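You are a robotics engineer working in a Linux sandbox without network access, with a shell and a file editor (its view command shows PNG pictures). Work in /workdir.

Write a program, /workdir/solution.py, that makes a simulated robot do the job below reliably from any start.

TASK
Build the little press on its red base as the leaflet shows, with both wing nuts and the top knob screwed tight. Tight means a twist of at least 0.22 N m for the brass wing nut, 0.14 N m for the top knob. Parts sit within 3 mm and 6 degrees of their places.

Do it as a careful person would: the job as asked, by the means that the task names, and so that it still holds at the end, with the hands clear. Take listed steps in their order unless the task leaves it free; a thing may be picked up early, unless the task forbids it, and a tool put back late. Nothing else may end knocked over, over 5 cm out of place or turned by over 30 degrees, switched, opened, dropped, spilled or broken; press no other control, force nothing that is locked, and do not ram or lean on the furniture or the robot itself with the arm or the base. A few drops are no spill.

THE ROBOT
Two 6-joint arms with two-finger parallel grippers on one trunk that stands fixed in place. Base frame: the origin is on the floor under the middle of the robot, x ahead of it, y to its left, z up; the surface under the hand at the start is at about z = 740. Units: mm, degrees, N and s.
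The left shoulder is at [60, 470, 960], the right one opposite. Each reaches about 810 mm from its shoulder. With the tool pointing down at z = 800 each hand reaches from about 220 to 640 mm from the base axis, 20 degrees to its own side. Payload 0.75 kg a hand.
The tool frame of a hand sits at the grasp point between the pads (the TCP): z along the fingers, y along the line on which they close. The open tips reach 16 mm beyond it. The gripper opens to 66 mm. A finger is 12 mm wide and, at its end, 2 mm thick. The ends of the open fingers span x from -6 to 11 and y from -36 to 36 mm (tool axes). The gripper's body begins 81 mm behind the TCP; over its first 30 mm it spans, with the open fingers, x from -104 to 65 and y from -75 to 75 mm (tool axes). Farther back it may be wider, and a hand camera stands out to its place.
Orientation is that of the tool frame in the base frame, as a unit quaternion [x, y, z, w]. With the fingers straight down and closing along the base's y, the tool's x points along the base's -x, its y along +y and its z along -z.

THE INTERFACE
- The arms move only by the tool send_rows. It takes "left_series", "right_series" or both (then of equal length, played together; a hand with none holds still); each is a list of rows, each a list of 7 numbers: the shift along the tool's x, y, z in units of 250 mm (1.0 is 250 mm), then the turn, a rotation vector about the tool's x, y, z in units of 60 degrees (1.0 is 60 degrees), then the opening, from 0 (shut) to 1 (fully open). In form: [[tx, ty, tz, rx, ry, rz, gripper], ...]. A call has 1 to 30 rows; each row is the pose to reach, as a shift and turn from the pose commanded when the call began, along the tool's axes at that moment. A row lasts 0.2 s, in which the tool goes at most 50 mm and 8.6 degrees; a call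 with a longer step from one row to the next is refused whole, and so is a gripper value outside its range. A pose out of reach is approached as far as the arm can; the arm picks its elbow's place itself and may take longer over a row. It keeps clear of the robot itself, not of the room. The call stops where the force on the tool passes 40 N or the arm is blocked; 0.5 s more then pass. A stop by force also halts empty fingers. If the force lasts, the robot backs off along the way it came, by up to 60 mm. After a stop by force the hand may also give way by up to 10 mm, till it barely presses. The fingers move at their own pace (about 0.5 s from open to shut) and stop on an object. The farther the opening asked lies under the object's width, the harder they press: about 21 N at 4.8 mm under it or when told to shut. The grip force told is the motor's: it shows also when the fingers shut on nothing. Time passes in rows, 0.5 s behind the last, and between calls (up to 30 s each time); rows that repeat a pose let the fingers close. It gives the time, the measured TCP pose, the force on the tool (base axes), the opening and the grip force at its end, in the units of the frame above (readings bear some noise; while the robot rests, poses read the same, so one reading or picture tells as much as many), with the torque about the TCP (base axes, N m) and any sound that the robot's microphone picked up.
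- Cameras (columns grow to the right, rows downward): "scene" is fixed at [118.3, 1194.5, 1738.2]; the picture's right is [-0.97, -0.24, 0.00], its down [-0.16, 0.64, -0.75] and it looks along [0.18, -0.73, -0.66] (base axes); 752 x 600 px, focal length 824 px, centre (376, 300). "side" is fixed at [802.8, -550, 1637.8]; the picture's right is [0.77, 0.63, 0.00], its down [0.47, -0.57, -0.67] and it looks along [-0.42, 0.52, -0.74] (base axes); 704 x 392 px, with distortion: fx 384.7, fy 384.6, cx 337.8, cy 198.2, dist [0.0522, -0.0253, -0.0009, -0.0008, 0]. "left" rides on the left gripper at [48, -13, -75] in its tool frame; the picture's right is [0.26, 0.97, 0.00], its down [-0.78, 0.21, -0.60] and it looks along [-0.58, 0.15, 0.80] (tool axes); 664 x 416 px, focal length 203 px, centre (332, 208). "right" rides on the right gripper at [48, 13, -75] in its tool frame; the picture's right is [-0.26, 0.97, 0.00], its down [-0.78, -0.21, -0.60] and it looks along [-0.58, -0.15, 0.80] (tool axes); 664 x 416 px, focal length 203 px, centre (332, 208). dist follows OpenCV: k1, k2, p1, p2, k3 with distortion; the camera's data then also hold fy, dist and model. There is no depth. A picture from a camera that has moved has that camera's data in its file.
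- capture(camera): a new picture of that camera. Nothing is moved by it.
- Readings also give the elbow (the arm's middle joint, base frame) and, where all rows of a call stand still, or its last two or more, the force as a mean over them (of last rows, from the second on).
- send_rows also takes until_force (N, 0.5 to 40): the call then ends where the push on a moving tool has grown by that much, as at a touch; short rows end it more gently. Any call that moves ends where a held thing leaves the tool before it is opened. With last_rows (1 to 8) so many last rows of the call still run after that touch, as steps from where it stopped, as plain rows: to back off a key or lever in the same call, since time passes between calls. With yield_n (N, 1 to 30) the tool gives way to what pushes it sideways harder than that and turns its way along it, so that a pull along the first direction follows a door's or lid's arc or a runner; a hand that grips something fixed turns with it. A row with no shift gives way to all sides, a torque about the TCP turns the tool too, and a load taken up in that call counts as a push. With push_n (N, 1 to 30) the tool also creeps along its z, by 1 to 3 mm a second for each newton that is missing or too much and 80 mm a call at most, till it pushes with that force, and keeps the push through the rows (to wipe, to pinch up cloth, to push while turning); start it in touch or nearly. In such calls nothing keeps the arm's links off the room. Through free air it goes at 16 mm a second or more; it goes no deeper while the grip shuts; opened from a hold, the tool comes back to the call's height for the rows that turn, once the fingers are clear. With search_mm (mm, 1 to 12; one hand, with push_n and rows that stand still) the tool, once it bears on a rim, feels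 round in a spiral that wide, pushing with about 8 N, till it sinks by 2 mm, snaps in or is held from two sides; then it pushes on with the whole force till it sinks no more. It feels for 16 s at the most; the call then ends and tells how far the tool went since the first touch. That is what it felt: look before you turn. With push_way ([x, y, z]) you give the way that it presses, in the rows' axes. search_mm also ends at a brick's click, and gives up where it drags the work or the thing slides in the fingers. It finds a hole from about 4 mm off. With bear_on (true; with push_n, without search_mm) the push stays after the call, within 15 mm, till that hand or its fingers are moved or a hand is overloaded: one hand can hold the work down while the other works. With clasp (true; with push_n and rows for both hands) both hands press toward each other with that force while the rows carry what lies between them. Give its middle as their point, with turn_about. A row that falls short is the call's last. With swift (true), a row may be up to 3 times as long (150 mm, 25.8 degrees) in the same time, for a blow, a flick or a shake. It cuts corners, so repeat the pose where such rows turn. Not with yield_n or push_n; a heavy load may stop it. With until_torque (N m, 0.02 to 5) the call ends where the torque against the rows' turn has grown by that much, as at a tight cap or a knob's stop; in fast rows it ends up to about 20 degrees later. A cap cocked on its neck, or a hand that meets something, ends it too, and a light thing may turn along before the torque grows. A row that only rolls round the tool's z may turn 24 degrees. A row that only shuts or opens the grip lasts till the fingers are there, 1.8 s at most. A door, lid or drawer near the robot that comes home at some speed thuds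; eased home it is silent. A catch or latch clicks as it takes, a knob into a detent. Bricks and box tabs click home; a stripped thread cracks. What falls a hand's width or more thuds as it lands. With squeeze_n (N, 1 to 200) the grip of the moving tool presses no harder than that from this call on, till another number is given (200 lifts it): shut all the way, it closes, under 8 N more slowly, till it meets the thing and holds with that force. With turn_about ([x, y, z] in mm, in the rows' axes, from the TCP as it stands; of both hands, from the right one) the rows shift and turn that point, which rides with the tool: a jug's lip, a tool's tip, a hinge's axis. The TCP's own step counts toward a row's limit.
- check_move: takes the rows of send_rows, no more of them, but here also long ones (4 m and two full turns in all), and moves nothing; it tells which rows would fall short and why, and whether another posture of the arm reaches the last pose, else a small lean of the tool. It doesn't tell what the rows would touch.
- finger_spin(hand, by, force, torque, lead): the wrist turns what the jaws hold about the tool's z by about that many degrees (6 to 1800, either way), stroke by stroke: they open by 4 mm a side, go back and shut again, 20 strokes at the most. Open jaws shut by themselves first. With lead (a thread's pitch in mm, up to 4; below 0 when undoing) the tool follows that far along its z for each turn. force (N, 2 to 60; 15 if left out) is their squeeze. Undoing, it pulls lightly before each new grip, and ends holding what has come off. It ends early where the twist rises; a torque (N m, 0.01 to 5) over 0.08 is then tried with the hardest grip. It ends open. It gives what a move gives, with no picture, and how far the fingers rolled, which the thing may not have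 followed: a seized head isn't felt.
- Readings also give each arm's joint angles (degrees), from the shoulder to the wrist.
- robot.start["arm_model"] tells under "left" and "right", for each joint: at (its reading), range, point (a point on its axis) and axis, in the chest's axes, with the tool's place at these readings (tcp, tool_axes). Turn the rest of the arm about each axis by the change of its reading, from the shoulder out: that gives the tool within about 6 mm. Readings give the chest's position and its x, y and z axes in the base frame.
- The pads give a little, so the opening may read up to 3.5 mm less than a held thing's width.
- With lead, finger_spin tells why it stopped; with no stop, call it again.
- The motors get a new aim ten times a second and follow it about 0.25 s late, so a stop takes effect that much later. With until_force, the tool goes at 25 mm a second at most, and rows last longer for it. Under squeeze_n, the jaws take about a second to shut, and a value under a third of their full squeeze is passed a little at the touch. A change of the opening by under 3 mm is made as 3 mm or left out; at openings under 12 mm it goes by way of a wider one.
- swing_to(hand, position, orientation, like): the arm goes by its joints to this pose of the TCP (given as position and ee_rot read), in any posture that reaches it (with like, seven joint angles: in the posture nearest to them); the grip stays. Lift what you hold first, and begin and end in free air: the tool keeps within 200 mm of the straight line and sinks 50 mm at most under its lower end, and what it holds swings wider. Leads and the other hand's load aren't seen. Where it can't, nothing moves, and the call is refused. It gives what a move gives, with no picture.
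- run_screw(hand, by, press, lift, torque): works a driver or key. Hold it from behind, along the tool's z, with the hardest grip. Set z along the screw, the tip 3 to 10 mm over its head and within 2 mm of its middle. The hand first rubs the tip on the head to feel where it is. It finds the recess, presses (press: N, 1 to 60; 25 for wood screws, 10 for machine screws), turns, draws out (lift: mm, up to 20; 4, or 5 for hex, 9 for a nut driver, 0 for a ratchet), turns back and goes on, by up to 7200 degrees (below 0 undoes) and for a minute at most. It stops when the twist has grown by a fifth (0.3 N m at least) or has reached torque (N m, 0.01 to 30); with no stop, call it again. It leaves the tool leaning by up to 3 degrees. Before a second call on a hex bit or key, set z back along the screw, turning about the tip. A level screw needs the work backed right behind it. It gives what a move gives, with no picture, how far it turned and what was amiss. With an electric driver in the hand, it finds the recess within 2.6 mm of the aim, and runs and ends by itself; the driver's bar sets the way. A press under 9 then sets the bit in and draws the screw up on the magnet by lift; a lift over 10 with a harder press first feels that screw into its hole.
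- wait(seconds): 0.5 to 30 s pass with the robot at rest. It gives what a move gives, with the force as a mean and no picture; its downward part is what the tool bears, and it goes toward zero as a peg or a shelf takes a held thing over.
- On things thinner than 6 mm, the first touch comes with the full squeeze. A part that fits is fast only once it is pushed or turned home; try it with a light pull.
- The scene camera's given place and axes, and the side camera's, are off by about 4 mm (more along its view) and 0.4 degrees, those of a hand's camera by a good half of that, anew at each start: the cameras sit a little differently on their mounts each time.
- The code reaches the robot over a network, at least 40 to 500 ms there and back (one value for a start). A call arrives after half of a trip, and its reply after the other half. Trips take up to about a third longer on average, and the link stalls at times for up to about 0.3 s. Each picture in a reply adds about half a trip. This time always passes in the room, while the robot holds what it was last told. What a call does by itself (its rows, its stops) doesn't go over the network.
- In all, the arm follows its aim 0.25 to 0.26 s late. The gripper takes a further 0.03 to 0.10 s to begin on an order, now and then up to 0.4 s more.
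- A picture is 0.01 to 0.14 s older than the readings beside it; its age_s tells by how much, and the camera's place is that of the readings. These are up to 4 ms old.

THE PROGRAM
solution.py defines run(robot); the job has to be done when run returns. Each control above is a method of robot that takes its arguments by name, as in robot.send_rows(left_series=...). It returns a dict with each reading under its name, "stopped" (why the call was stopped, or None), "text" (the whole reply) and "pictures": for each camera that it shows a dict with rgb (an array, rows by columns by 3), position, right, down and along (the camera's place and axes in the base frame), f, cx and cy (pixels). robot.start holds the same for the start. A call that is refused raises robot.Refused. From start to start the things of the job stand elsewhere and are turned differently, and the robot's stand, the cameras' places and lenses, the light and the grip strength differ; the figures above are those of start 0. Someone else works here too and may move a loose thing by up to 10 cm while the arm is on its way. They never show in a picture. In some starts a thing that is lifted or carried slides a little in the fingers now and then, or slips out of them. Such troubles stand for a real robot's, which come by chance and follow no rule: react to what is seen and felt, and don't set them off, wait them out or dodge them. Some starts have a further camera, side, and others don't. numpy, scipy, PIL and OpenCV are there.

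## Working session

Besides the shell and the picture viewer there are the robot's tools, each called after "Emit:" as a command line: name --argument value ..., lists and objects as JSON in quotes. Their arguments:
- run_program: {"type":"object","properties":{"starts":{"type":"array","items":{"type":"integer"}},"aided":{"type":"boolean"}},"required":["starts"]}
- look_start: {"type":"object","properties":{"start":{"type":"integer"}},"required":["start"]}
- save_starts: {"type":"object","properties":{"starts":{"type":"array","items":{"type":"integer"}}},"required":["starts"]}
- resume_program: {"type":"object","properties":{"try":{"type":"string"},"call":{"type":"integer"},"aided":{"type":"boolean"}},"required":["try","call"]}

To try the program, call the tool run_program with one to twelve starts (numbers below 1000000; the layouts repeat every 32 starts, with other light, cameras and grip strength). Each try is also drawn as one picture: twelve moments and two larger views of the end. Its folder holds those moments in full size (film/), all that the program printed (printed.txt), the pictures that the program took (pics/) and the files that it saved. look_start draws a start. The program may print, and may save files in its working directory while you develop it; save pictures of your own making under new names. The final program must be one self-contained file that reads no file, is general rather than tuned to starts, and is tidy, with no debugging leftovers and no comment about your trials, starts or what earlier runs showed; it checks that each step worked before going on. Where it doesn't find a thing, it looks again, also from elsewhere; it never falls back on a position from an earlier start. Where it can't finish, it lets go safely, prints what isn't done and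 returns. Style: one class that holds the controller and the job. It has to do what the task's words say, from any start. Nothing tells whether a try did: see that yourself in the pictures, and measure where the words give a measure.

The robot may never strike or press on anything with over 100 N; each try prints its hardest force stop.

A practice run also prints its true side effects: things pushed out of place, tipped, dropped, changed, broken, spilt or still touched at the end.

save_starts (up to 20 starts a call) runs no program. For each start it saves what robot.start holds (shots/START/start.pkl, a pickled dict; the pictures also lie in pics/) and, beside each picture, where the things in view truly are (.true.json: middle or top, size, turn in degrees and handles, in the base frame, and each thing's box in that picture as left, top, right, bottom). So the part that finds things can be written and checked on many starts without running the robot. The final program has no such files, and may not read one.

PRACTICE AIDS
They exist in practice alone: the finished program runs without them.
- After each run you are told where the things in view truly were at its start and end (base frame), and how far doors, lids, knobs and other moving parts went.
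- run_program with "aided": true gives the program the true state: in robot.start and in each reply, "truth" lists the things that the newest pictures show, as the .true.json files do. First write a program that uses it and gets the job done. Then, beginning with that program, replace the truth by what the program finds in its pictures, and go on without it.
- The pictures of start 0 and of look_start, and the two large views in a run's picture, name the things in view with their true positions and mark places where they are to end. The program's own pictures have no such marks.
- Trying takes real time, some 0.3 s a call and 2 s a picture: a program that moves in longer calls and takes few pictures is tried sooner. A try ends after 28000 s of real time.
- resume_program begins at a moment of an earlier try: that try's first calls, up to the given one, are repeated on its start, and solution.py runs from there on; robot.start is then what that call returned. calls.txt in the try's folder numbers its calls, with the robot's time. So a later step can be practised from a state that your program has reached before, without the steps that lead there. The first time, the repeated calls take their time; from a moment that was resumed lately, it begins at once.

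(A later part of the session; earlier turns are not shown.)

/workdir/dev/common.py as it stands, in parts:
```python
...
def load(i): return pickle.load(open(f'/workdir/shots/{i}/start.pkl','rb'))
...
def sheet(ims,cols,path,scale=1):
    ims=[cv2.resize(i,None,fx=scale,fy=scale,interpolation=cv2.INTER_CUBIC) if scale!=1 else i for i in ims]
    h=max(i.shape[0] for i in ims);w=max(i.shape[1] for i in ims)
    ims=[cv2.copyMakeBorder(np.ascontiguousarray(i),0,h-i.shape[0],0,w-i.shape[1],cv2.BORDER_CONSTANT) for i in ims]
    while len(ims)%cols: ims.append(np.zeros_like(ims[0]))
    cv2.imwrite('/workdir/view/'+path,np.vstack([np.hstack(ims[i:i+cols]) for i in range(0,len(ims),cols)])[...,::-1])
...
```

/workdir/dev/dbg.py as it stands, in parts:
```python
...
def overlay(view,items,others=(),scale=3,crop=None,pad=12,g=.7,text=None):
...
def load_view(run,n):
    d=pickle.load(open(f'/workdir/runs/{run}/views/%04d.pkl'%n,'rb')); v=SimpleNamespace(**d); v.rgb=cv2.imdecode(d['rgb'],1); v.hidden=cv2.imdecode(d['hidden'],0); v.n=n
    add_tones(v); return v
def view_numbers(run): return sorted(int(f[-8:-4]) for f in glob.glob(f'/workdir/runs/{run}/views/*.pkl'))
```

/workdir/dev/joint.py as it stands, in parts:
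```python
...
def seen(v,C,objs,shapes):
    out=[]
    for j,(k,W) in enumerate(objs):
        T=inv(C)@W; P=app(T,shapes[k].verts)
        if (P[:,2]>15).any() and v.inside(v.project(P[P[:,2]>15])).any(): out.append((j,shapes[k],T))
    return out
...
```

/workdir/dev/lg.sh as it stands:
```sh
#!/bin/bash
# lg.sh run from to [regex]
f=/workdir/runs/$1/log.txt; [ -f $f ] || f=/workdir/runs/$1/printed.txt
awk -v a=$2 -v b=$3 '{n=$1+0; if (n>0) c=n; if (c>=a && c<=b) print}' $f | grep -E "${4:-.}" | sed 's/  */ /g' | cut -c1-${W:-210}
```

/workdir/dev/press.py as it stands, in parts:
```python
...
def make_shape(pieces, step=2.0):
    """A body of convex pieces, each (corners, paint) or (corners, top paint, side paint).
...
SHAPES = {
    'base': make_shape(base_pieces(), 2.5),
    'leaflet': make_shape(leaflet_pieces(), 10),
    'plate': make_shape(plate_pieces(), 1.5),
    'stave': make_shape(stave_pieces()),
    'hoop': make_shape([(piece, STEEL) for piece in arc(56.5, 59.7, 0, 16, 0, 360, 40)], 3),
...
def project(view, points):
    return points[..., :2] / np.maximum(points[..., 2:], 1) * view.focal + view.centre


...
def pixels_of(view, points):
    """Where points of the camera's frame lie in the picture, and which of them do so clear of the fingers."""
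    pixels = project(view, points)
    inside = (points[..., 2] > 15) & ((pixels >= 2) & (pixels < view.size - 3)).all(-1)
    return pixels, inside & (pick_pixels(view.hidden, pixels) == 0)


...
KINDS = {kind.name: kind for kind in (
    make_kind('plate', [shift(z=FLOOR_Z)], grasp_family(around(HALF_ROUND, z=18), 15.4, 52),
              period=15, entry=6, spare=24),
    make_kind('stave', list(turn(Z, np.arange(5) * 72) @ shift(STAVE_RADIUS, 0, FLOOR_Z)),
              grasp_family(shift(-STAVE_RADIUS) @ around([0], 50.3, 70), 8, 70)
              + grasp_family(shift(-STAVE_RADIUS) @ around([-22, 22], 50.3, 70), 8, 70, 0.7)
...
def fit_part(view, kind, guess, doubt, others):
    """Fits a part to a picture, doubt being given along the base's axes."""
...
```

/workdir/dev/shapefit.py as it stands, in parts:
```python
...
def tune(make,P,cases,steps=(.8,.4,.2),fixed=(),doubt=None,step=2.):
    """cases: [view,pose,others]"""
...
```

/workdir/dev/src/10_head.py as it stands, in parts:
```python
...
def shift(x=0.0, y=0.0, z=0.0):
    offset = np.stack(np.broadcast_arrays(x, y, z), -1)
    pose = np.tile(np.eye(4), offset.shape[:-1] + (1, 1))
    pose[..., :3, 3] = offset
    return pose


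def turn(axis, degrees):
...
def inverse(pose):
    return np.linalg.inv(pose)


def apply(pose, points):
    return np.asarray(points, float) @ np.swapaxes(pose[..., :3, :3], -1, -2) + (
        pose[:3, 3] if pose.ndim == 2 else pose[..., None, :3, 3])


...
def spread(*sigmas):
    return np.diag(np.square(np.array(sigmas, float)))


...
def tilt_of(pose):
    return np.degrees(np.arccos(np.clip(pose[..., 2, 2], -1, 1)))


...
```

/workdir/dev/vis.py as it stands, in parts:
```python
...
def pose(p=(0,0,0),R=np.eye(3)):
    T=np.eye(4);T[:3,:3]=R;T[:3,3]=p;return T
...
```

View /workdir/view/a.png

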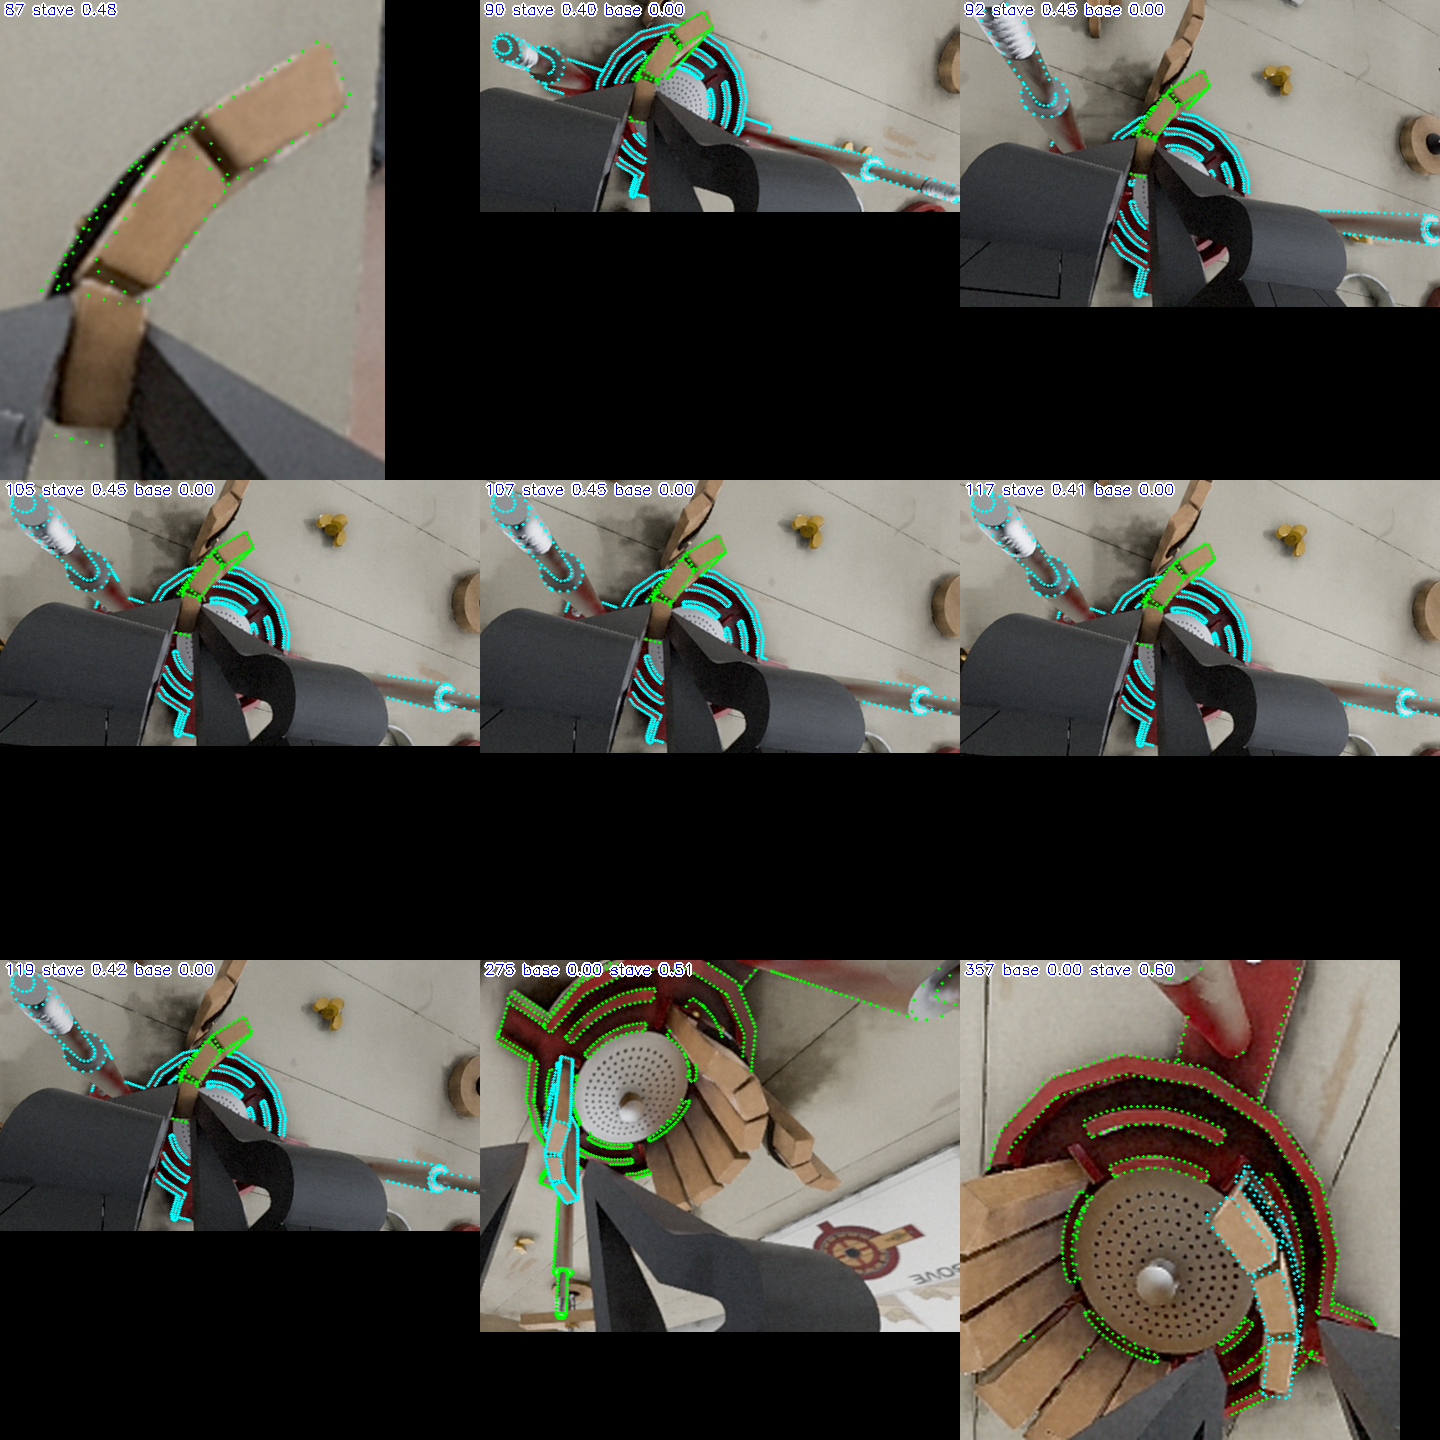

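```bash
cd /workdir/dev; for s in 1 2 4 5 8 10 6 7 9 11; do echo "== $s"; ./lg.sh 022_start$s 0 9999 "> pick_up|in hand" | awk '/pick_up/{printf "\n%s %s l%s:", $1,$5,$12; c=0; next} {c++; if(c<4){sub(/.*in hand/,""); gsub(/\[ /,"["); printf "%s", $0}}' | grep "\["; done 2>&1 | cut -c1-130 | grep -v "stave.*l\(29\|30\|0\|9\|10\):"
```

```text
== 1
49 plate l31: [0.1 0. 0.6 -0.3 -0.8 -0.3] [0.2 0.1 0.3 -0.5 -0.9 -0.6] [0.2 0.1 0.4 -0.5 -0.9 -0.6]
165 stave l8: [3.5 0.2 -5.4 -0.1 1.5 0.2] [3.5 0.3 -5.5 -0.1 1.6 0.2] [3.6 0.3 -5.6 -0. 1.7 0.2]
378 stave l19: [0.9 -0. 0.6 -0.1 -0. -0.2] [1.2 -0.1 0.1 -0.2 -0.2 -0.1] [1.2 -0.2 0. -0.2 -0.2 -0.1]
== 2
48 plate l20: [0.7 -0. 1.3 -0.1 0.1 -0.2] [0.7 -0.1 1. 0. 0.1 0.1] [0.7 -0. 1. -0. 0.1 0. ]
== 4
48 nut l29: [0.3 0.1 -0.9 5.7 -0.4 -0.2] [0.7 0.1 -1.2 5.6 0.3 -0.3]
78 plate l10: [-0. -0. -1.4 0.3 0. 0.2] [0. -0.1 -1.7 0.3 -0. -0.1] [0.1 -0.1 -1.7 0.1 -0.1 -0.8]
111 stave l19: [1. -0.1 0.4 -0.8 -0.8 -0. ] [1.2 -0.1 -0. -0.9 -1. -0.1] [1.3 -0.1 -0.3 -1. -1.1 -0.2]
== 5
48 plate l31: [-0.9 -0. 1.6 0.1 0.4 -0.1] [-3.1 -0.1 5.9 0.4 2.3 -0.5] [-3.2 -0.1 6. 0.6 2.5 -1. ]
79 stave l20: [1.3 0. 0.4 -0.3 -0.2 0. ] [1.1 0.1 0.2 -0.5 -0.3 0.2] [1.2 0.2 0.2 -0.5 -0.4 0.3]
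209 stave l20: [1.2 0. 0.7 -0.5 -0.1 -0.2] [1.4 0. 0.5 -0.6 -0. -0.2] [1.3 0. 0.6 -0.8 -0.1 -0.3]
357 stave l20: [1.6 -0. 1.8 -0.1 0.2 -0.2] [1.8 -0. 1.8 -0.1 0.2 -0.2] [1.9 -0. 1.7 -0.2 0.1 -0.2]
== 8
48 plate l10: [1. -0. 0.1 0.2 -0.6 -0.5] [1. -0.1 -0.1 0.2 -0.8 -1.2] [1.1 -0.1 -0.1 0.1 -0.9 -1.1]
211 stave l19: [-0.4 0. -1. -0.3 -0.3 -0. ] [-0.5 0.1 -0.7 -0.4 -0.4 0.1] [-0.5 0.2 -0.8 -0.3 -0.5 0.1]
490 stave l19: [1.5 -0.1 1.8 -0.1 0.2 -0.2] [1.7 -0.1 1.6 -0.2 0.1 -0.2] [1.7 -0.2 1.6 -0.4 0.2 -0.3]
517 stave l20: [-0.9 -0. -1. 0.7 -1.5 0.2] [-0.6 -0. -1.3 0.4 -1.2 0.4]
== 10
50 plate l10: [0.9 -0. 0.5 -0. -0.3 -1.2] [1. -0. 0.3 -0.1 -0.8 -1.3] [1. -0. 0.2 -0.2 -0.7 -1.6]
118 stave l19: [1. 0. 0.5 0. -0.3 0. ] [1.6 0.1 0.5 -0.3 -0.1 0.2] [1.7 0.2 0.2 -0.3 -0. 0.3]
149 stave l20: [0.1 -0.1 1.5 -0.2 -0.3 -0.1] [0.5 -0.1 1.5 -0.1 -0.2 -0.1] [0.5 -0.1 1.5 -0.2 -0.1 -0.2]
261 hoop l0: [1.5 -0. 0.1 -0.7 1.9 -0.1] [5.9 0.1 3.5 -0.9 -4. -0.1] [4.8 0.1 3.4 -0.8 -4.1 -1.2]
290 beam l0: [0.4 -0.2 -0. 0.3 -0. 0.2] [0.4 -0.1 -0.1 -0.2 0. 0.4] [0.4 -0. -0.1 -0.2 0. 0.3]
332 nut l20: [-0.4 0.1 -3.9 0.1 -1.5 -0.8] [-1. 0.1 -3.6 -0.4 5.3 -0.4]
360 nut l0: [0.4 -0. -1.1 0.5 0.4 1.1] [0.3 -0. -0.7 0.6 0.8 1.5] [-0. -0. -0.2 0.6 1. 1. ]
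460 nut l22: [1.4 0.2 -1.9 1.7 -3.7 -0.6] [1.6 0.2 -2.5 1.6 -3.4 -0.8]
492 nut l1: [0.5 0. -0. -0.9 0.1 -1.8] [1.3 0.1 -1.3 -1. 0.4 -1. ] [1.1 0.2 -1.4 -1.2 1. -0.4]
== 6
48 beam l31: [-1.3 0. 0. -0.4 -1. -0.5] [-1.3 -0. 0.1 -0.3 -0.9 -0.4] [-1.3 0. 0. -0.4 -0.8 -0.5]
91 nut l20: [-0.1 0.1 -2.1 -0.4 0.5 -0.6] [0.4 0.1 -2.5 -0.1 -0. -1.1]
118 nut l9: [1.2 0. 0.6 -0.8 0.9 0. ] [1.2 0. 0.9 -0.9 1.2 0.2] [1.1 0. 0.9 -0.9 1.4 0.3]
402 nut l10: [0.6 0.1 -4.1 1.6 0.2 0.2]
442 nut l32: [0.8 -0.1 -2.1 16.5 -1.2 -8.2] [1.1 -0.1 -2.4 16.3 -1.2 -8. ]
== 7
51 wheel l40: [-1.1 -0. 1.5 0.3 -0.8 0.1] [-1.5 -0. 2.2 0.3 -0.2 0.2]
77 beam l21: [1.3 -0.1 0.3 -0.3 -0.3 0.1] [1.5 -0.2 0.2 -0.1 -0.3 -0. ] [1.4 -0.2 0.3 -0.2 -0.3 -0. ]
115 nut l18: [0.4 -0.2 -6. 1.5 -2.8 0.2] [-0.6 -0.1 -3.8 1.1 -1.8 -0.3]
141 nut l0: [-0. -0.1 0.8 0.4 0.7 -0. ] [0.2 -0.1 0.3 0.6 0.8 0.2] [0.3 -0.1 0.1 0.6 0.6 0.2]
271 nut l5: [6.7 0. 0.2 -1.5 -0.9 0.6] [6.9 0.1 -0.1 0.4 -0.8 0.7]
300 nut l0: [0.3 0. -0.2 -0.2 0.2 -0.2] [0.7 0.1 -1.5 -0.4 1.1 -0.5] [0.7 0.1 -1.7 -0.3 0.7 -0.6]
== 9
48 beam l0: [0. -0. -2. -0.5 -0.4 -0. ] [0.3 0. -2.3 -0.5 -0.2 0.1] [0.3 0.1 -2.3 -0.5 -0.2 0.1]
95 nut l11: [0.8 -0. -2.1 -0.9 -1.3 0.1] [1.3 0.1 -3.3 1.6 -2.7 0.9]
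123 nut l0: [0.7 -0.1 0.1 0.5 0.3 0.1] [0.4 -0.1 0.8 0.7 0.9 -0.1] [0.3 -0.1 0.8 0.7 1.2 -0. ]
233 nut l25: [0.4 0. -1.1 0.9 -1.5 -0.5] [0.8 0. -2.6 -0.2 -1.8 -1. ]
259 nut l1: [-0.7 0.1 -3.9 -0.1 -0.2 -0.8] [-0.5 0.1 -4.2 -0.2 0.2 -0.7] [-0.4 0.1 -4.4 -0.2 0. -0.6]
437 wheel l0: [0.3 -0. 2.2 0.2 -1.2 0.1] [-0. -0.9 1.6 0.2 -0.8 -0.5] [-0. -1.1 1.5 0.2 -0.6 -0.5]
470 knob l0: [1.1 0.3 -3.6 5.8 -0.8 -0.6] [2.5 0.7 -4.6 6.3 -24.7 1.5]
513 knob l0: [3. 0.2 1.2 -0. -6.4 0.4] [3. 0.2 1.2 -0.1 -6.2 0.5]
== 11
48 beam l0: [-0.7 0. 0.9 -0.3 0. 0.2] [-0.6 -0. 0.8 -0. 0. 0.2] [-0.5 -0.1 0.5 0.1 0.2 0.2]
83 nut l18: [0.4 0. -1.2 0. -1.8 -0.5] [0.5 -0.1 -3.1 1.2 -7.3 0. ]
108 nut l1: [1.2 0.1 -0.7 0.1 0.6 0.5] [1.2 0.2 -0.8 -0.2 1. 0.2] [1.2 0.2 -0.7 -0.2 1.1 0.1]
208 nut l19: [2. -0. -2.9 -6.3 -1.2 3.2] [1.9 0. -2.9 -5.2 -0.6 4. ]
233 nut l30: [0.9 -0.9 1.7 -12.6 -4.5 -8.5] [0.9 -0.8 4.1 -13.6 2.9 -9.3]
280 nut l0: [1. 0.1 0.3 -0.2 1.2 0.1] [1. 0.2 0.2 -0.4 1. 0.3] [1. 0.2 0.2 -0.4 0.6 0.3]
371 wheel l0: [0.5 -0.1 2.5 0.4 -0.8 0.1] [-0.1 -1. 0.8 1.1 -0.6 -0.8] [-0. -1.2 1.1 0.8 -0.3 -0.8]
400 knob l0: [0.8 0. -1.9 -5.9 0.4 -0.3] [0.5 0.3 -1.4 0.2 -0.7 -0.6] [1. 0.4 -1.7 0.2 -0.8 -0.2]
```

```bash
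cd /workdir/dev; cat > ribs.py <<'E'
from dbg import *
ims=[]
for run in ['022_start4','022_start8','022_start10','022_start2','022_start5','022_start1']:
    c=[]
    for n in view_numbers(run)[:60]:
        v=load_view(run,n)
        if not v.side: continue
        b=[T for k,T in v.bodies if k=='base']
        if not b: continue
        for a in range(36,360,72):
            P=b[0]@turn(Z,a)@shift(50,0,20); q=apply(inverse(v.pose),P[:3,3][None]); u,ok=pixels_of(v,q)
            e=(inverse(P)@v.pose)[:3,3]; el=np.degrees(np.arctan2(e[2],np.hypot(*e[:2])))
            if ok[0] and v.hidden[max(int(u[0,1])-25,0):int(u[0,1])+25,max(int(u[0,0])-25,0):int(u[0,0])+25].sum()==0 and n<135 and (u[0]>30).all() and (u[0]<v.size-30).all(): c.append((q[0,2]+el*.5,n,a,u[0],el,np.degrees(np.arctan2(e[1],e[0]))))
    c.sort(key=lambda x:x[0]); seen=set()
    for d,n,a,u,el,az in c:
        if n in seen: continue
        seen.add(n); v=load_view(run,n); u=u.astype(int)
        ims.append(overlay(v,[],(),360,(u[0]-28,u[1]-28,u[0]+28,u[1]+28),g=.5,text='%s %d el%d az%d'%(run[-2:],n,el,az)))
        if len(seen)==2: break
sheet(ims,4,'a.png')
E
python ribs.py
```

```text
(no output)
```

View /workdir/view/a.png

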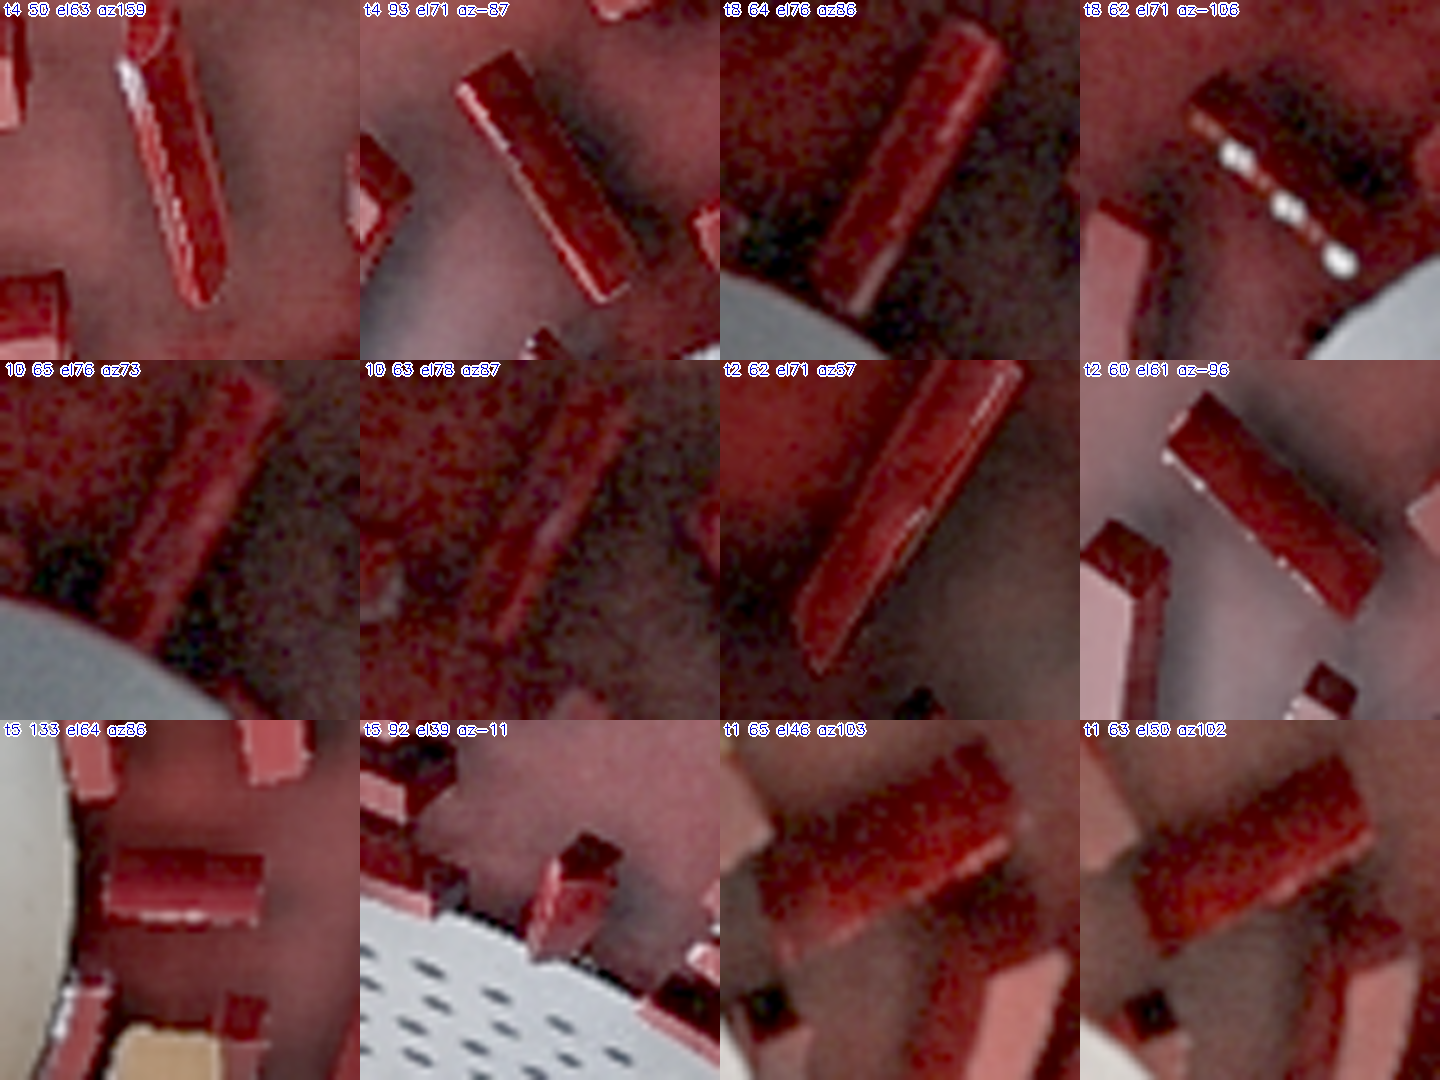

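```bash
cd /workdir/dev; cat shapefit.py; cat > t30.py <<'E'
from dbg import *
# closest side-on views of staves
c=[]
for s in (1,2,4,5,8,10):
    run='022_start%d'%s
    for n in view_numbers(run):
        if n>300: break
        d=pickle.load(open(f'/workdir/runs/{run}/views/%04d.pkl'%n,'rb'))
        if not d['side']: continue
        v=SimpleNamespace(**d); v.hidden=cv2.imdecode(d['hidden'],0)
        for k,T in d['bodies']:
            if k!='stave' or abs(T[2,3]-740)>2 or tilt_of(T)>3: continue
            q=apply(inverse(v.pose)@T,SHAPES['stave'].corners); u,ok=pixels_of(v,q)
            e=apply(inverse(T),v.pose[:3,3])-(0,0,40)
            if ok.all(): c.append((cv2.contourArea(cv2.convexHull(u.astype(np.float32))),run,n,T,np.degrees(np.arctan2(e[1],e[0])),np.degrees(np.arctan2(e[2],np.hypot(*e[:2])))))
c.sort(key=lambda x:-x[0]); pickle.dump(c,open('/tmp/staveviews.pkl','wb')); ims=[]; seen=set()
for a,run,n,T,az,el in c:
    key=(run,int(az//40))
    if key in seen: continue
    seen.add(key); v=load_view(run,n); f=fit_part(v,KINDS['stave'],T,spread(2,2,2,1,1,2),[])
    u=project(v,apply(inverse(v.pose)@f.pose,SHAPES['stave'].corners)); crop=np.r_[np.maximum(u.min(0)-6,0),np.minimum(u.max(0)+6,v.size)].astype(int)
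    ims+=[overlay(v,[],(),480,crop,text='%s %d az%d el%d'%(run[-2:],n,az,el)),overlay(v,[(SHAPES['stave'],f.pose)],(),480,crop,text='q%.2f'%f.quality)]
    if len(ims)==12: break
sheet(ims,4,'a.png')
E
python t30.py
```

```text
from dbg import *
def tune(make,P,cases,steps=(.8,.4,.2),fixed=(),doubt=None,step=2.):
    """cases: [view,pose,others]"""
    doubt=spread(3,3,3,1,1,3) if doubt is None else doubt
    def score(P,update=False):
        sh=make_shape(make(**P),step); s=[]
        for c in cases:
            f=fit_shape(c[0],sh,c[1],doubt,c[2],reaches=(5,3,2,2) if update else (3,2))
            if update: c[1]=f.pose
            s.append(f.quality)
        if update: print(np.round(s,2),{k:round(v,2) for k,v in P.items()},flush=True)
        return np.mean(s)
    for st in steps:
        score(P,True); best=score(P)
        for k in P:
            if k in fixed: continue
            for sg in (1,-1):
                moved=False
                while True:
                    Q=dict(P); Q[k]+=sg*st
                    try: s=score(Q)
                    except Exception: break
                    if s>best+.001: P,best,moved=Q,s,True
                    else: break
                if moved: break
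    score(P,True); return P
def cases_of(run,ns,name):
    out=[]
    for n in ns:
        v=load_view(run,n); out.append([v,[f for f in v.fits if f[0]==name][-1][2],[]])
    return out
```

View /workdir/view/a.png

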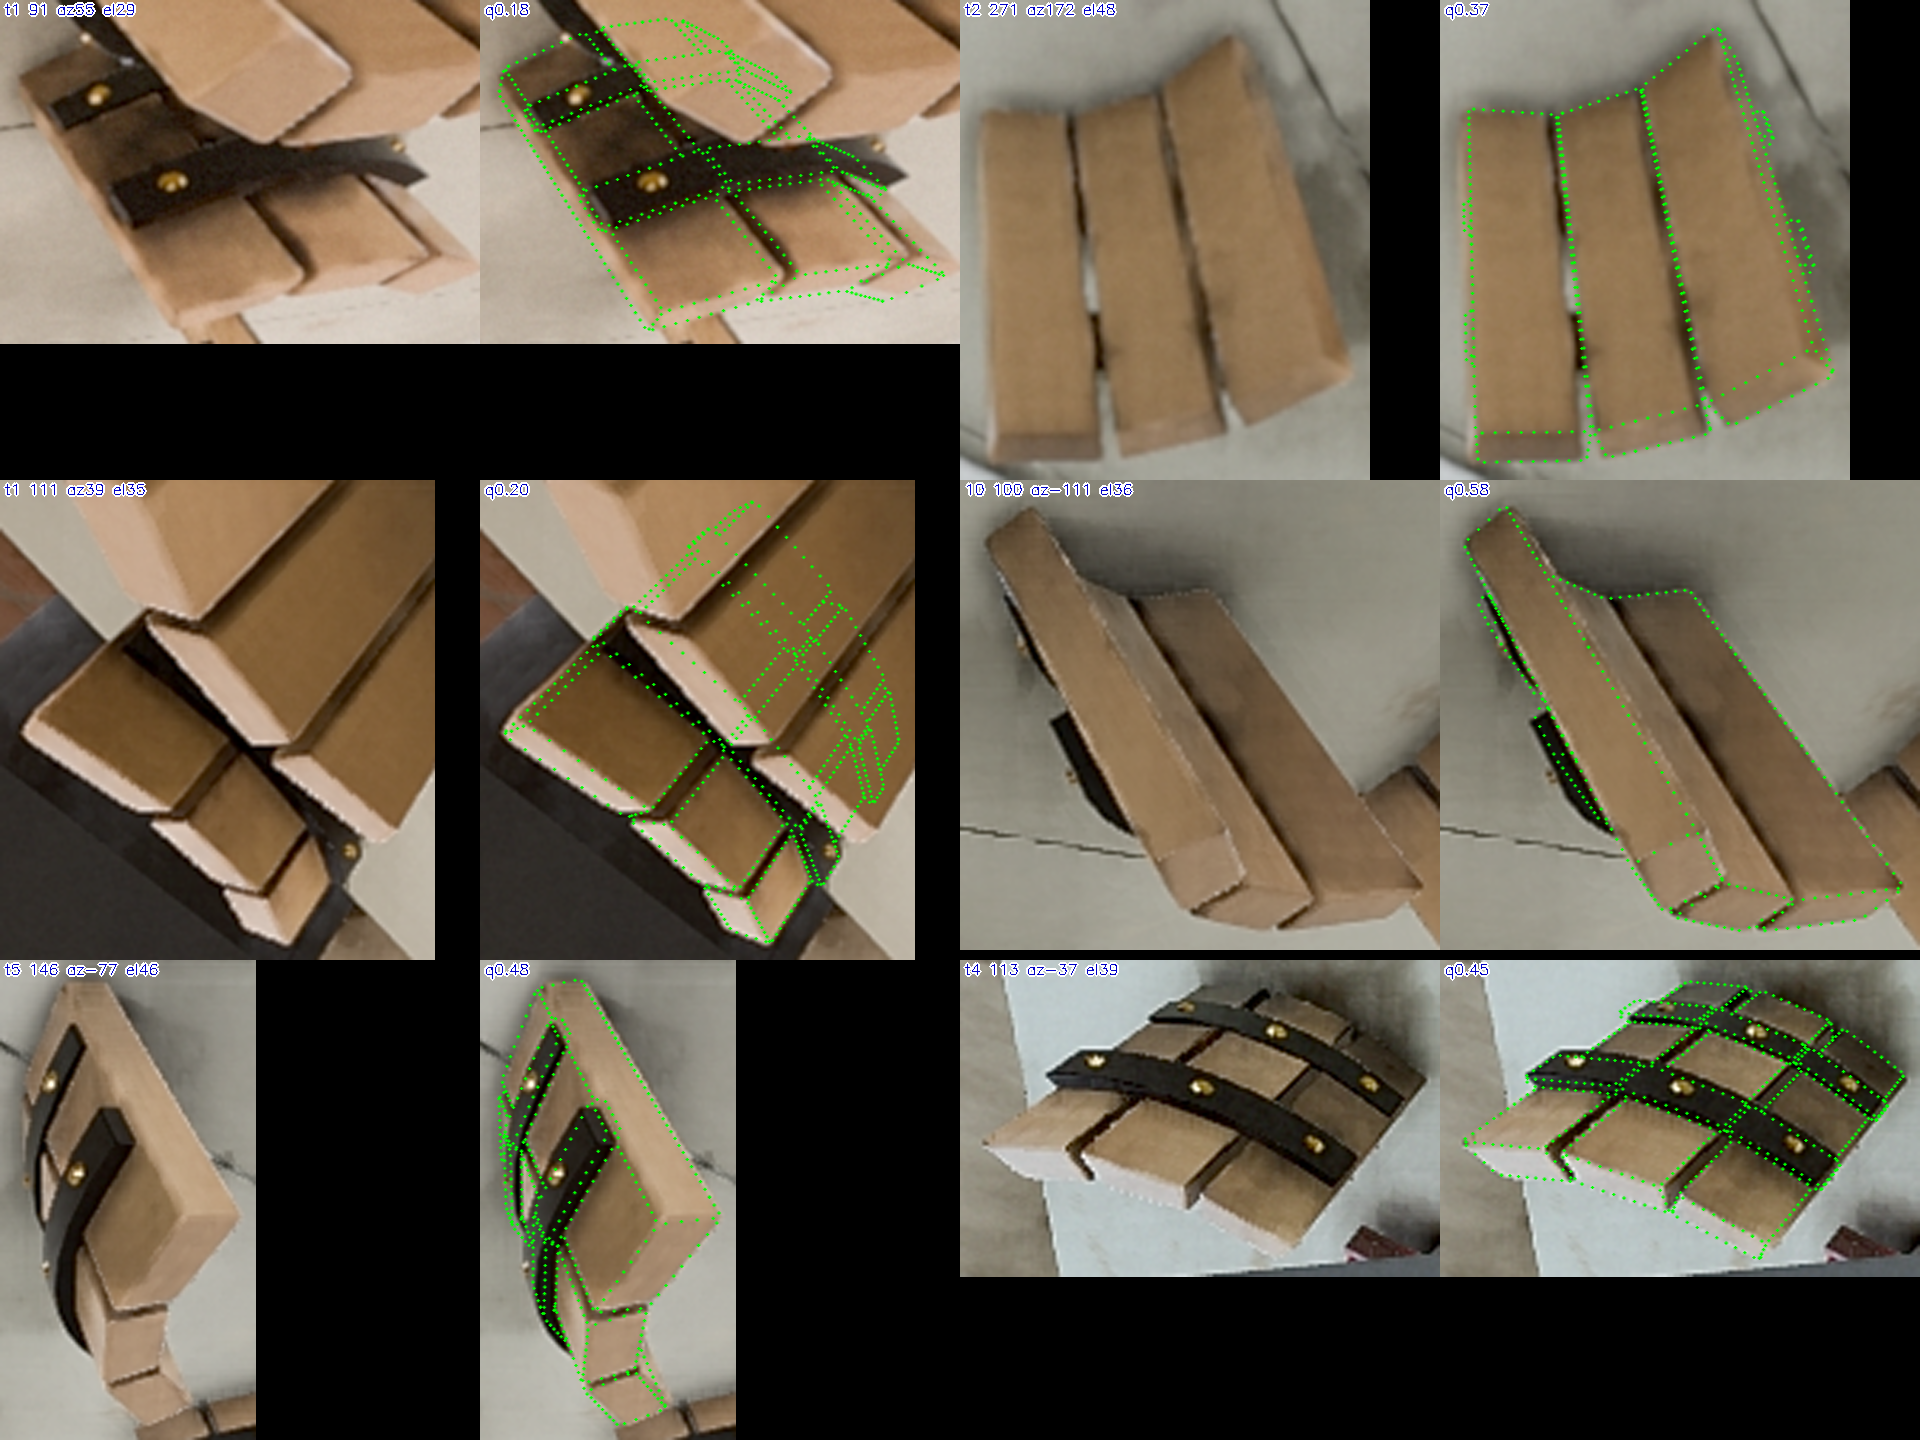

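```bash
cd /workdir/dev; cat > t31.py <<'E'
from shapefit import *
cv2.setNumThreads(1)
c=pickle.load(open('/tmp/staveviews.pkl','rb')); cases=[]; seen=set()
print([ (t['name'],t['size']) for t in load_view('022_start4',113).truth][:14])
for a,run,n,T,az,el in c:
    key=(run,int(az//45))
    if key in seen: continue
    v=load_view(run,n); f=fit_part(v,KINDS['stave'],T,spread(2,2,2,1,1,2),[])
    if f.quality>.35: seen.add(key); cases.append([v,f.pose,[]]); print(run,n,int(az),int(el),int(a),round(f.quality,2))
    if len(cases)==16: break
def make(r0,r1,w,a,b1,ba,z0,z1,z2,z3):
    P=[(apply(turn(Z,s*a),box(r0,r1,-w,w,0,80)),WOOD) for s in(-1,0,1)]
    P+=[(p,BLACK) for lo,hi in((z0,z1),(z2,z3)) for p in arc(r1-.3,b1,lo,hi,-ba,ba,6)]
    return [(apply(shift(-50),p),k) for p,k in P]
P=tune(make,dict(r0=46.2,r1=54.2,w=8.2,a=22,b1=57,ba=30,z0=17.3,z1=24.6,z2=47,z3=57.6),cases,steps=(.6,.3,.15),doubt=spread(3,3,3,1,1,3))
pickle.dump((P,[(c[0].n,c[1]) for c in cases]),open('/tmp/stavefit.pkl','wb'))
sh=make_shape(make(**P)); ims=[overlay(c[0],[(sh,c[1])],(),480) for c in cases[:8]]; sheet(ims,4,'a.png')
E
OMP_NUM_THREADS=1 python t31.py
```

```text
[('drain plate', [80.0, 80.0, 27.0]), ('stave panel', [19.0, 61.0, 80.0]), ('stave panel', [19.0, 61.0, 80.0]), ('stave panel', [19.0, 61.0, 80.0]), ('stave panel', [19.0, 61.0, 80.0]), ('stave panel', [19.0, 61.0, 80.0]), ('press hoop', [119.0, 119.0, 16.0]), ('press beam', [210.0, 86.0, 115.0]), ('hand wheel', [90.0, 90.0, 12.0]), ('brass wing nut', [42.0, 18.0, 23.0]), ('brass wing nut', [42.0, 18.0, 23.0]), ('top knob', [28.0, 28.0, 22.0]), ('leaflet', [420.0, 193.0, 265.0])]
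022_start2 271 172 48 10296 0.37
022_start10 100 -111 36 7924 0.58
022_start5 146 -77 46 7505 0.48
022_start4 113 -37 39 7274 0.45
022_start4 181 -52 52 7273 0.53
022_start5 146 19 25 6898 0.44
022_start1 108 -117 29 6720 0.58
022_start4 123 -119 43 6642 0.58
022_start10 130 -82 33 6586 0.46
022_start2 134 -21 16 6485 0.54
022_start2 152 6 21 5907 0.46
022_start8 299 -42 50 4831 0.48
022_start10 183 -2 82 4759 0.44
022_start2 78 97 48 4373 0.62
022_start2 293 78 63 4327 0.43
022_start1 113 96 47 4183 0.5
[0.46 0.53 0.44 0.46 0.48 0.56 0.57 0.58 0.43 0.55 0.53 0.45 0.44 0.59 0.42 0.51] {'r0': 46.2, 'r1': 54.2, 'w': 8.2, 'a': 22, 'b1': 57, 'ba': 30, 'z0': 17.3, 'z1': 24.6, 'z2': 47, 'z3': 57.6}
[0.5  0.59 0.53 0.55 0.53 0.66 0.58 0.58 0.49 0.66 0.63 0.49 0.51 0.65 0.52 0.56] {'r0': 46.2, 'r1': 54.2, 'w': 9.4, 'a': 21.4, 'b1': 58.2, 'ba': 31.2, 'z0': 16.7, 'z1': 24.6, 'z2': 46.4, 'z3': 57.6}
[0.5  0.61 0.52 0.55 0.52 0.67 0.59 0.59 0.52 0.67 0.67 0.5  0.54 0.67 0.52 0.57] {'r0': 45.9, 'r1': 54.2, 'w': 9.4, 'a': 21.7, 'b1': 58.2, 'ba': 31.2, 'z0': 16.7, 'z1': 24.6, 'z2': 46.4, 'z3': 57.6}
[0.5  0.61 0.52 0.55 0.53 0.67 0.59 0.6  0.52 0.67 0.66 0.5  0.5  0.66 0.52 0.57] {'r0': 45.9, 'r1': 54.2, 'w': 9.4, 'a': 21.7, 'b1': 58.2, 'ba': 31.2, 'z0': 16.7, 'z1': 24.6, 'z2': 46.4, 'z3': 57.6}
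```

View /workdir/view/a.png

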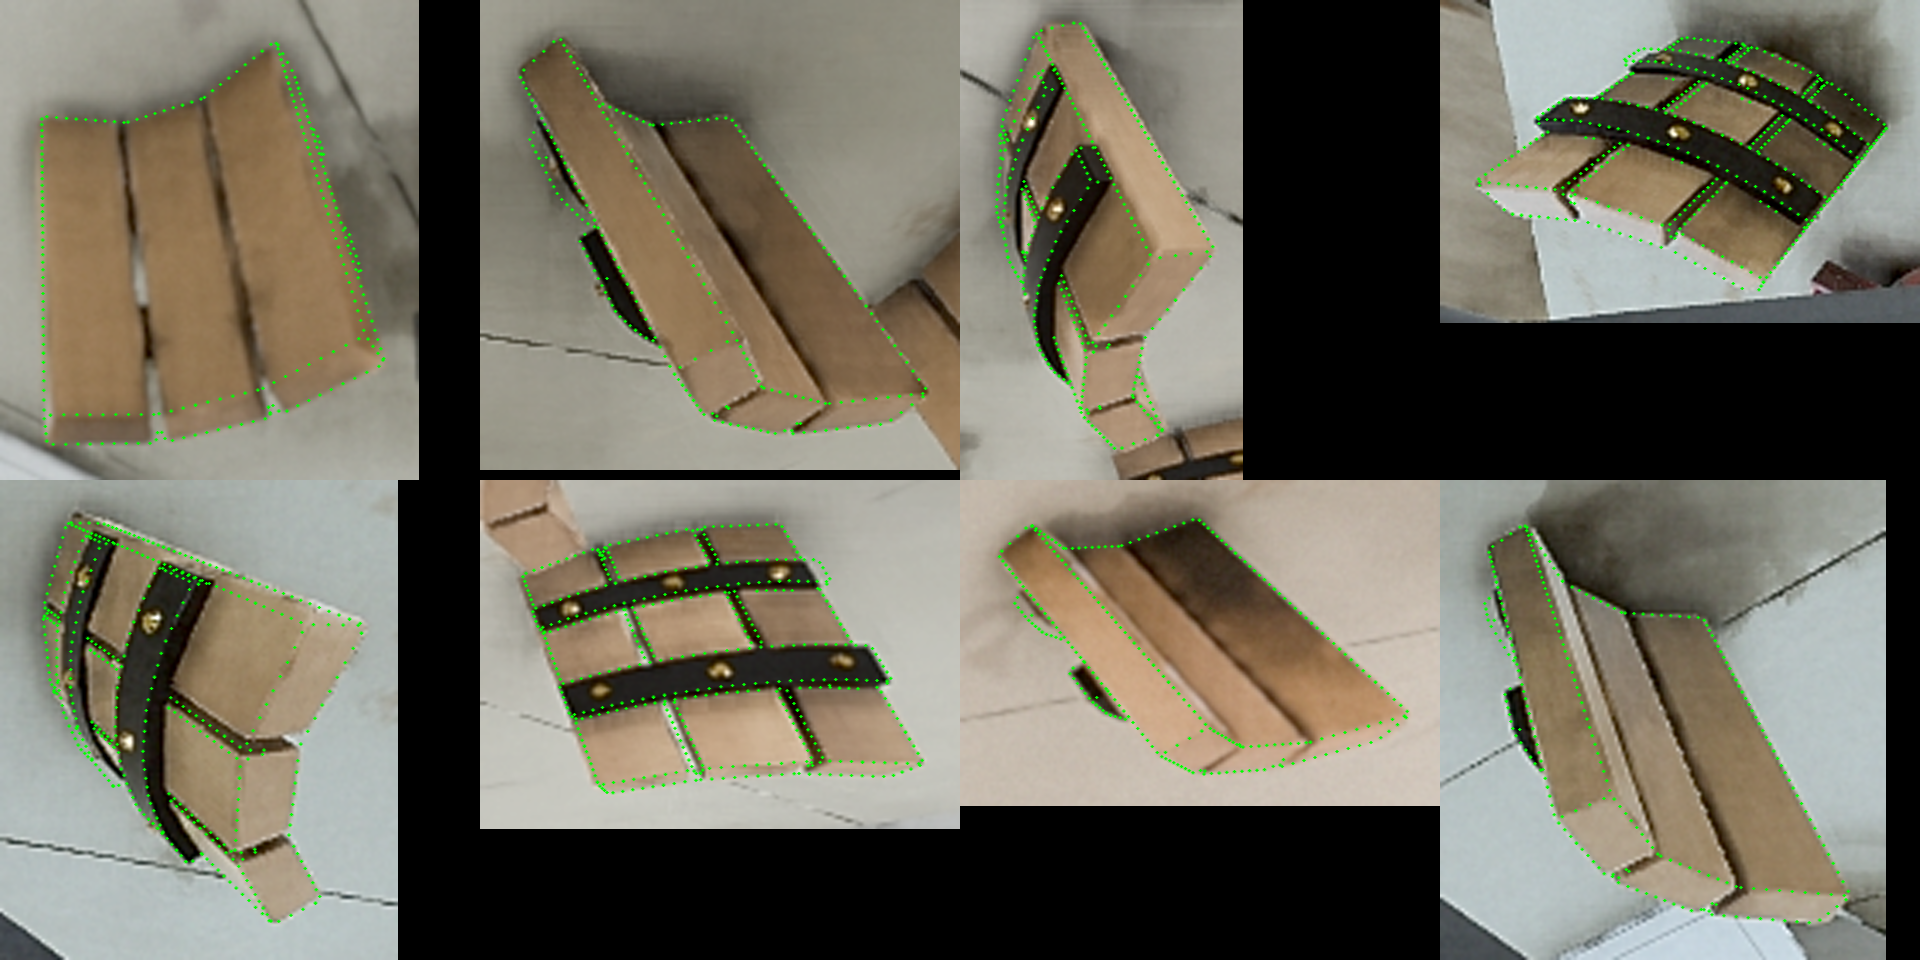

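```bash
cd /workdir/dev; python - <<'E'
s=open('t31.py').read()
s=s.replace("def make(r0,r1,w,a,b1,ba,z0,z1,z2,z3):","def make(r0,r1,a,b0,b1,ba,bb,z0,z1,z2,z3):\n    w=r0*np.tan(np.radians(a/2))-.55")
s=s.replace("for lo,hi in((z0,z1),(z2,z3)) for p in arc(r1-.3,b1,lo,hi,-ba,ba,6)","for lo,hi,b,e in((z0,z1,b0,bb),(z2,z3,b1,ba)) for p in arc(r1-.3,b,lo,hi,-e,e,6)")
s=s.replace("dict(r0=46.2,r1=54.2,w=8.2,a=22,b1=57,ba=30,z0=17.3,z1=24.6,z2=47,z3=57.6)","dict(r0=46,r1=54,a=22.6,b0=56,b1=58.2,ba=31.2,bb=31.2,z0=16.7,z1=24.6,z2=46.4,z3=57.8)").replace("; print(run,n,int(az),int(el),int(a),round(f.quality,2))","").replace("print([ (t","#")
open('t31.py','w').write(s)
E
OMP_NUM_THREADS=1 python t31.py
```

```text
[0.43 0.65 0.6  0.51 0.62 0.59 0.58 0.66 0.58 0.62 0.6  0.55 0.63 0.71 0.54 0.57] {'r0': 46, 'r1': 54, 'a': 22.6, 'b0': 56, 'b1': 58.2, 'ba': 31.2, 'bb': 31.2, 'z0': 16.7, 'z1': 24.6, 'z2': 46.4, 'z3': 57.8}
[0.43 0.65 0.62 0.56 0.65 0.65 0.58 0.66 0.61 0.66 0.66 0.55 0.63 0.73 0.54 0.57] {'r0': 46, 'r1': 54, 'a': 22.6, 'b0': 56, 'b1': 58.2, 'ba': 31.2, 'bb': 31.2, 'z0': 15.5, 'z1': 24.6, 'z2': 47.0, 'z3': 57.8}
[0.42 0.66 0.64 0.56 0.67 0.64 0.62 0.66 0.63 0.65 0.65 0.54 0.64 0.73 0.54 0.59] {'r0': 45.7, 'r1': 54, 'a': 22.6, 'b0': 56, 'b1': 58.2, 'ba': 31.5, 'bb': 31.2, 'z0': 15.5, 'z1': 24.6, 'z2': 47.0, 'z3': 57.8}
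[0.42 0.66 0.64 0.56 0.67 0.64 0.62 0.66 0.63 0.66 0.65 0.54 0.64 0.72 0.54 0.59] {'r0': 45.7, 'r1': 54, 'a': 22.6, 'b0': 56, 'b1': 58.2, 'ba': 31.5, 'bb': 31.2, 'z0': 15.5, 'z1': 24.6, 'z2': 47.0, 'z3': 57.8}
```

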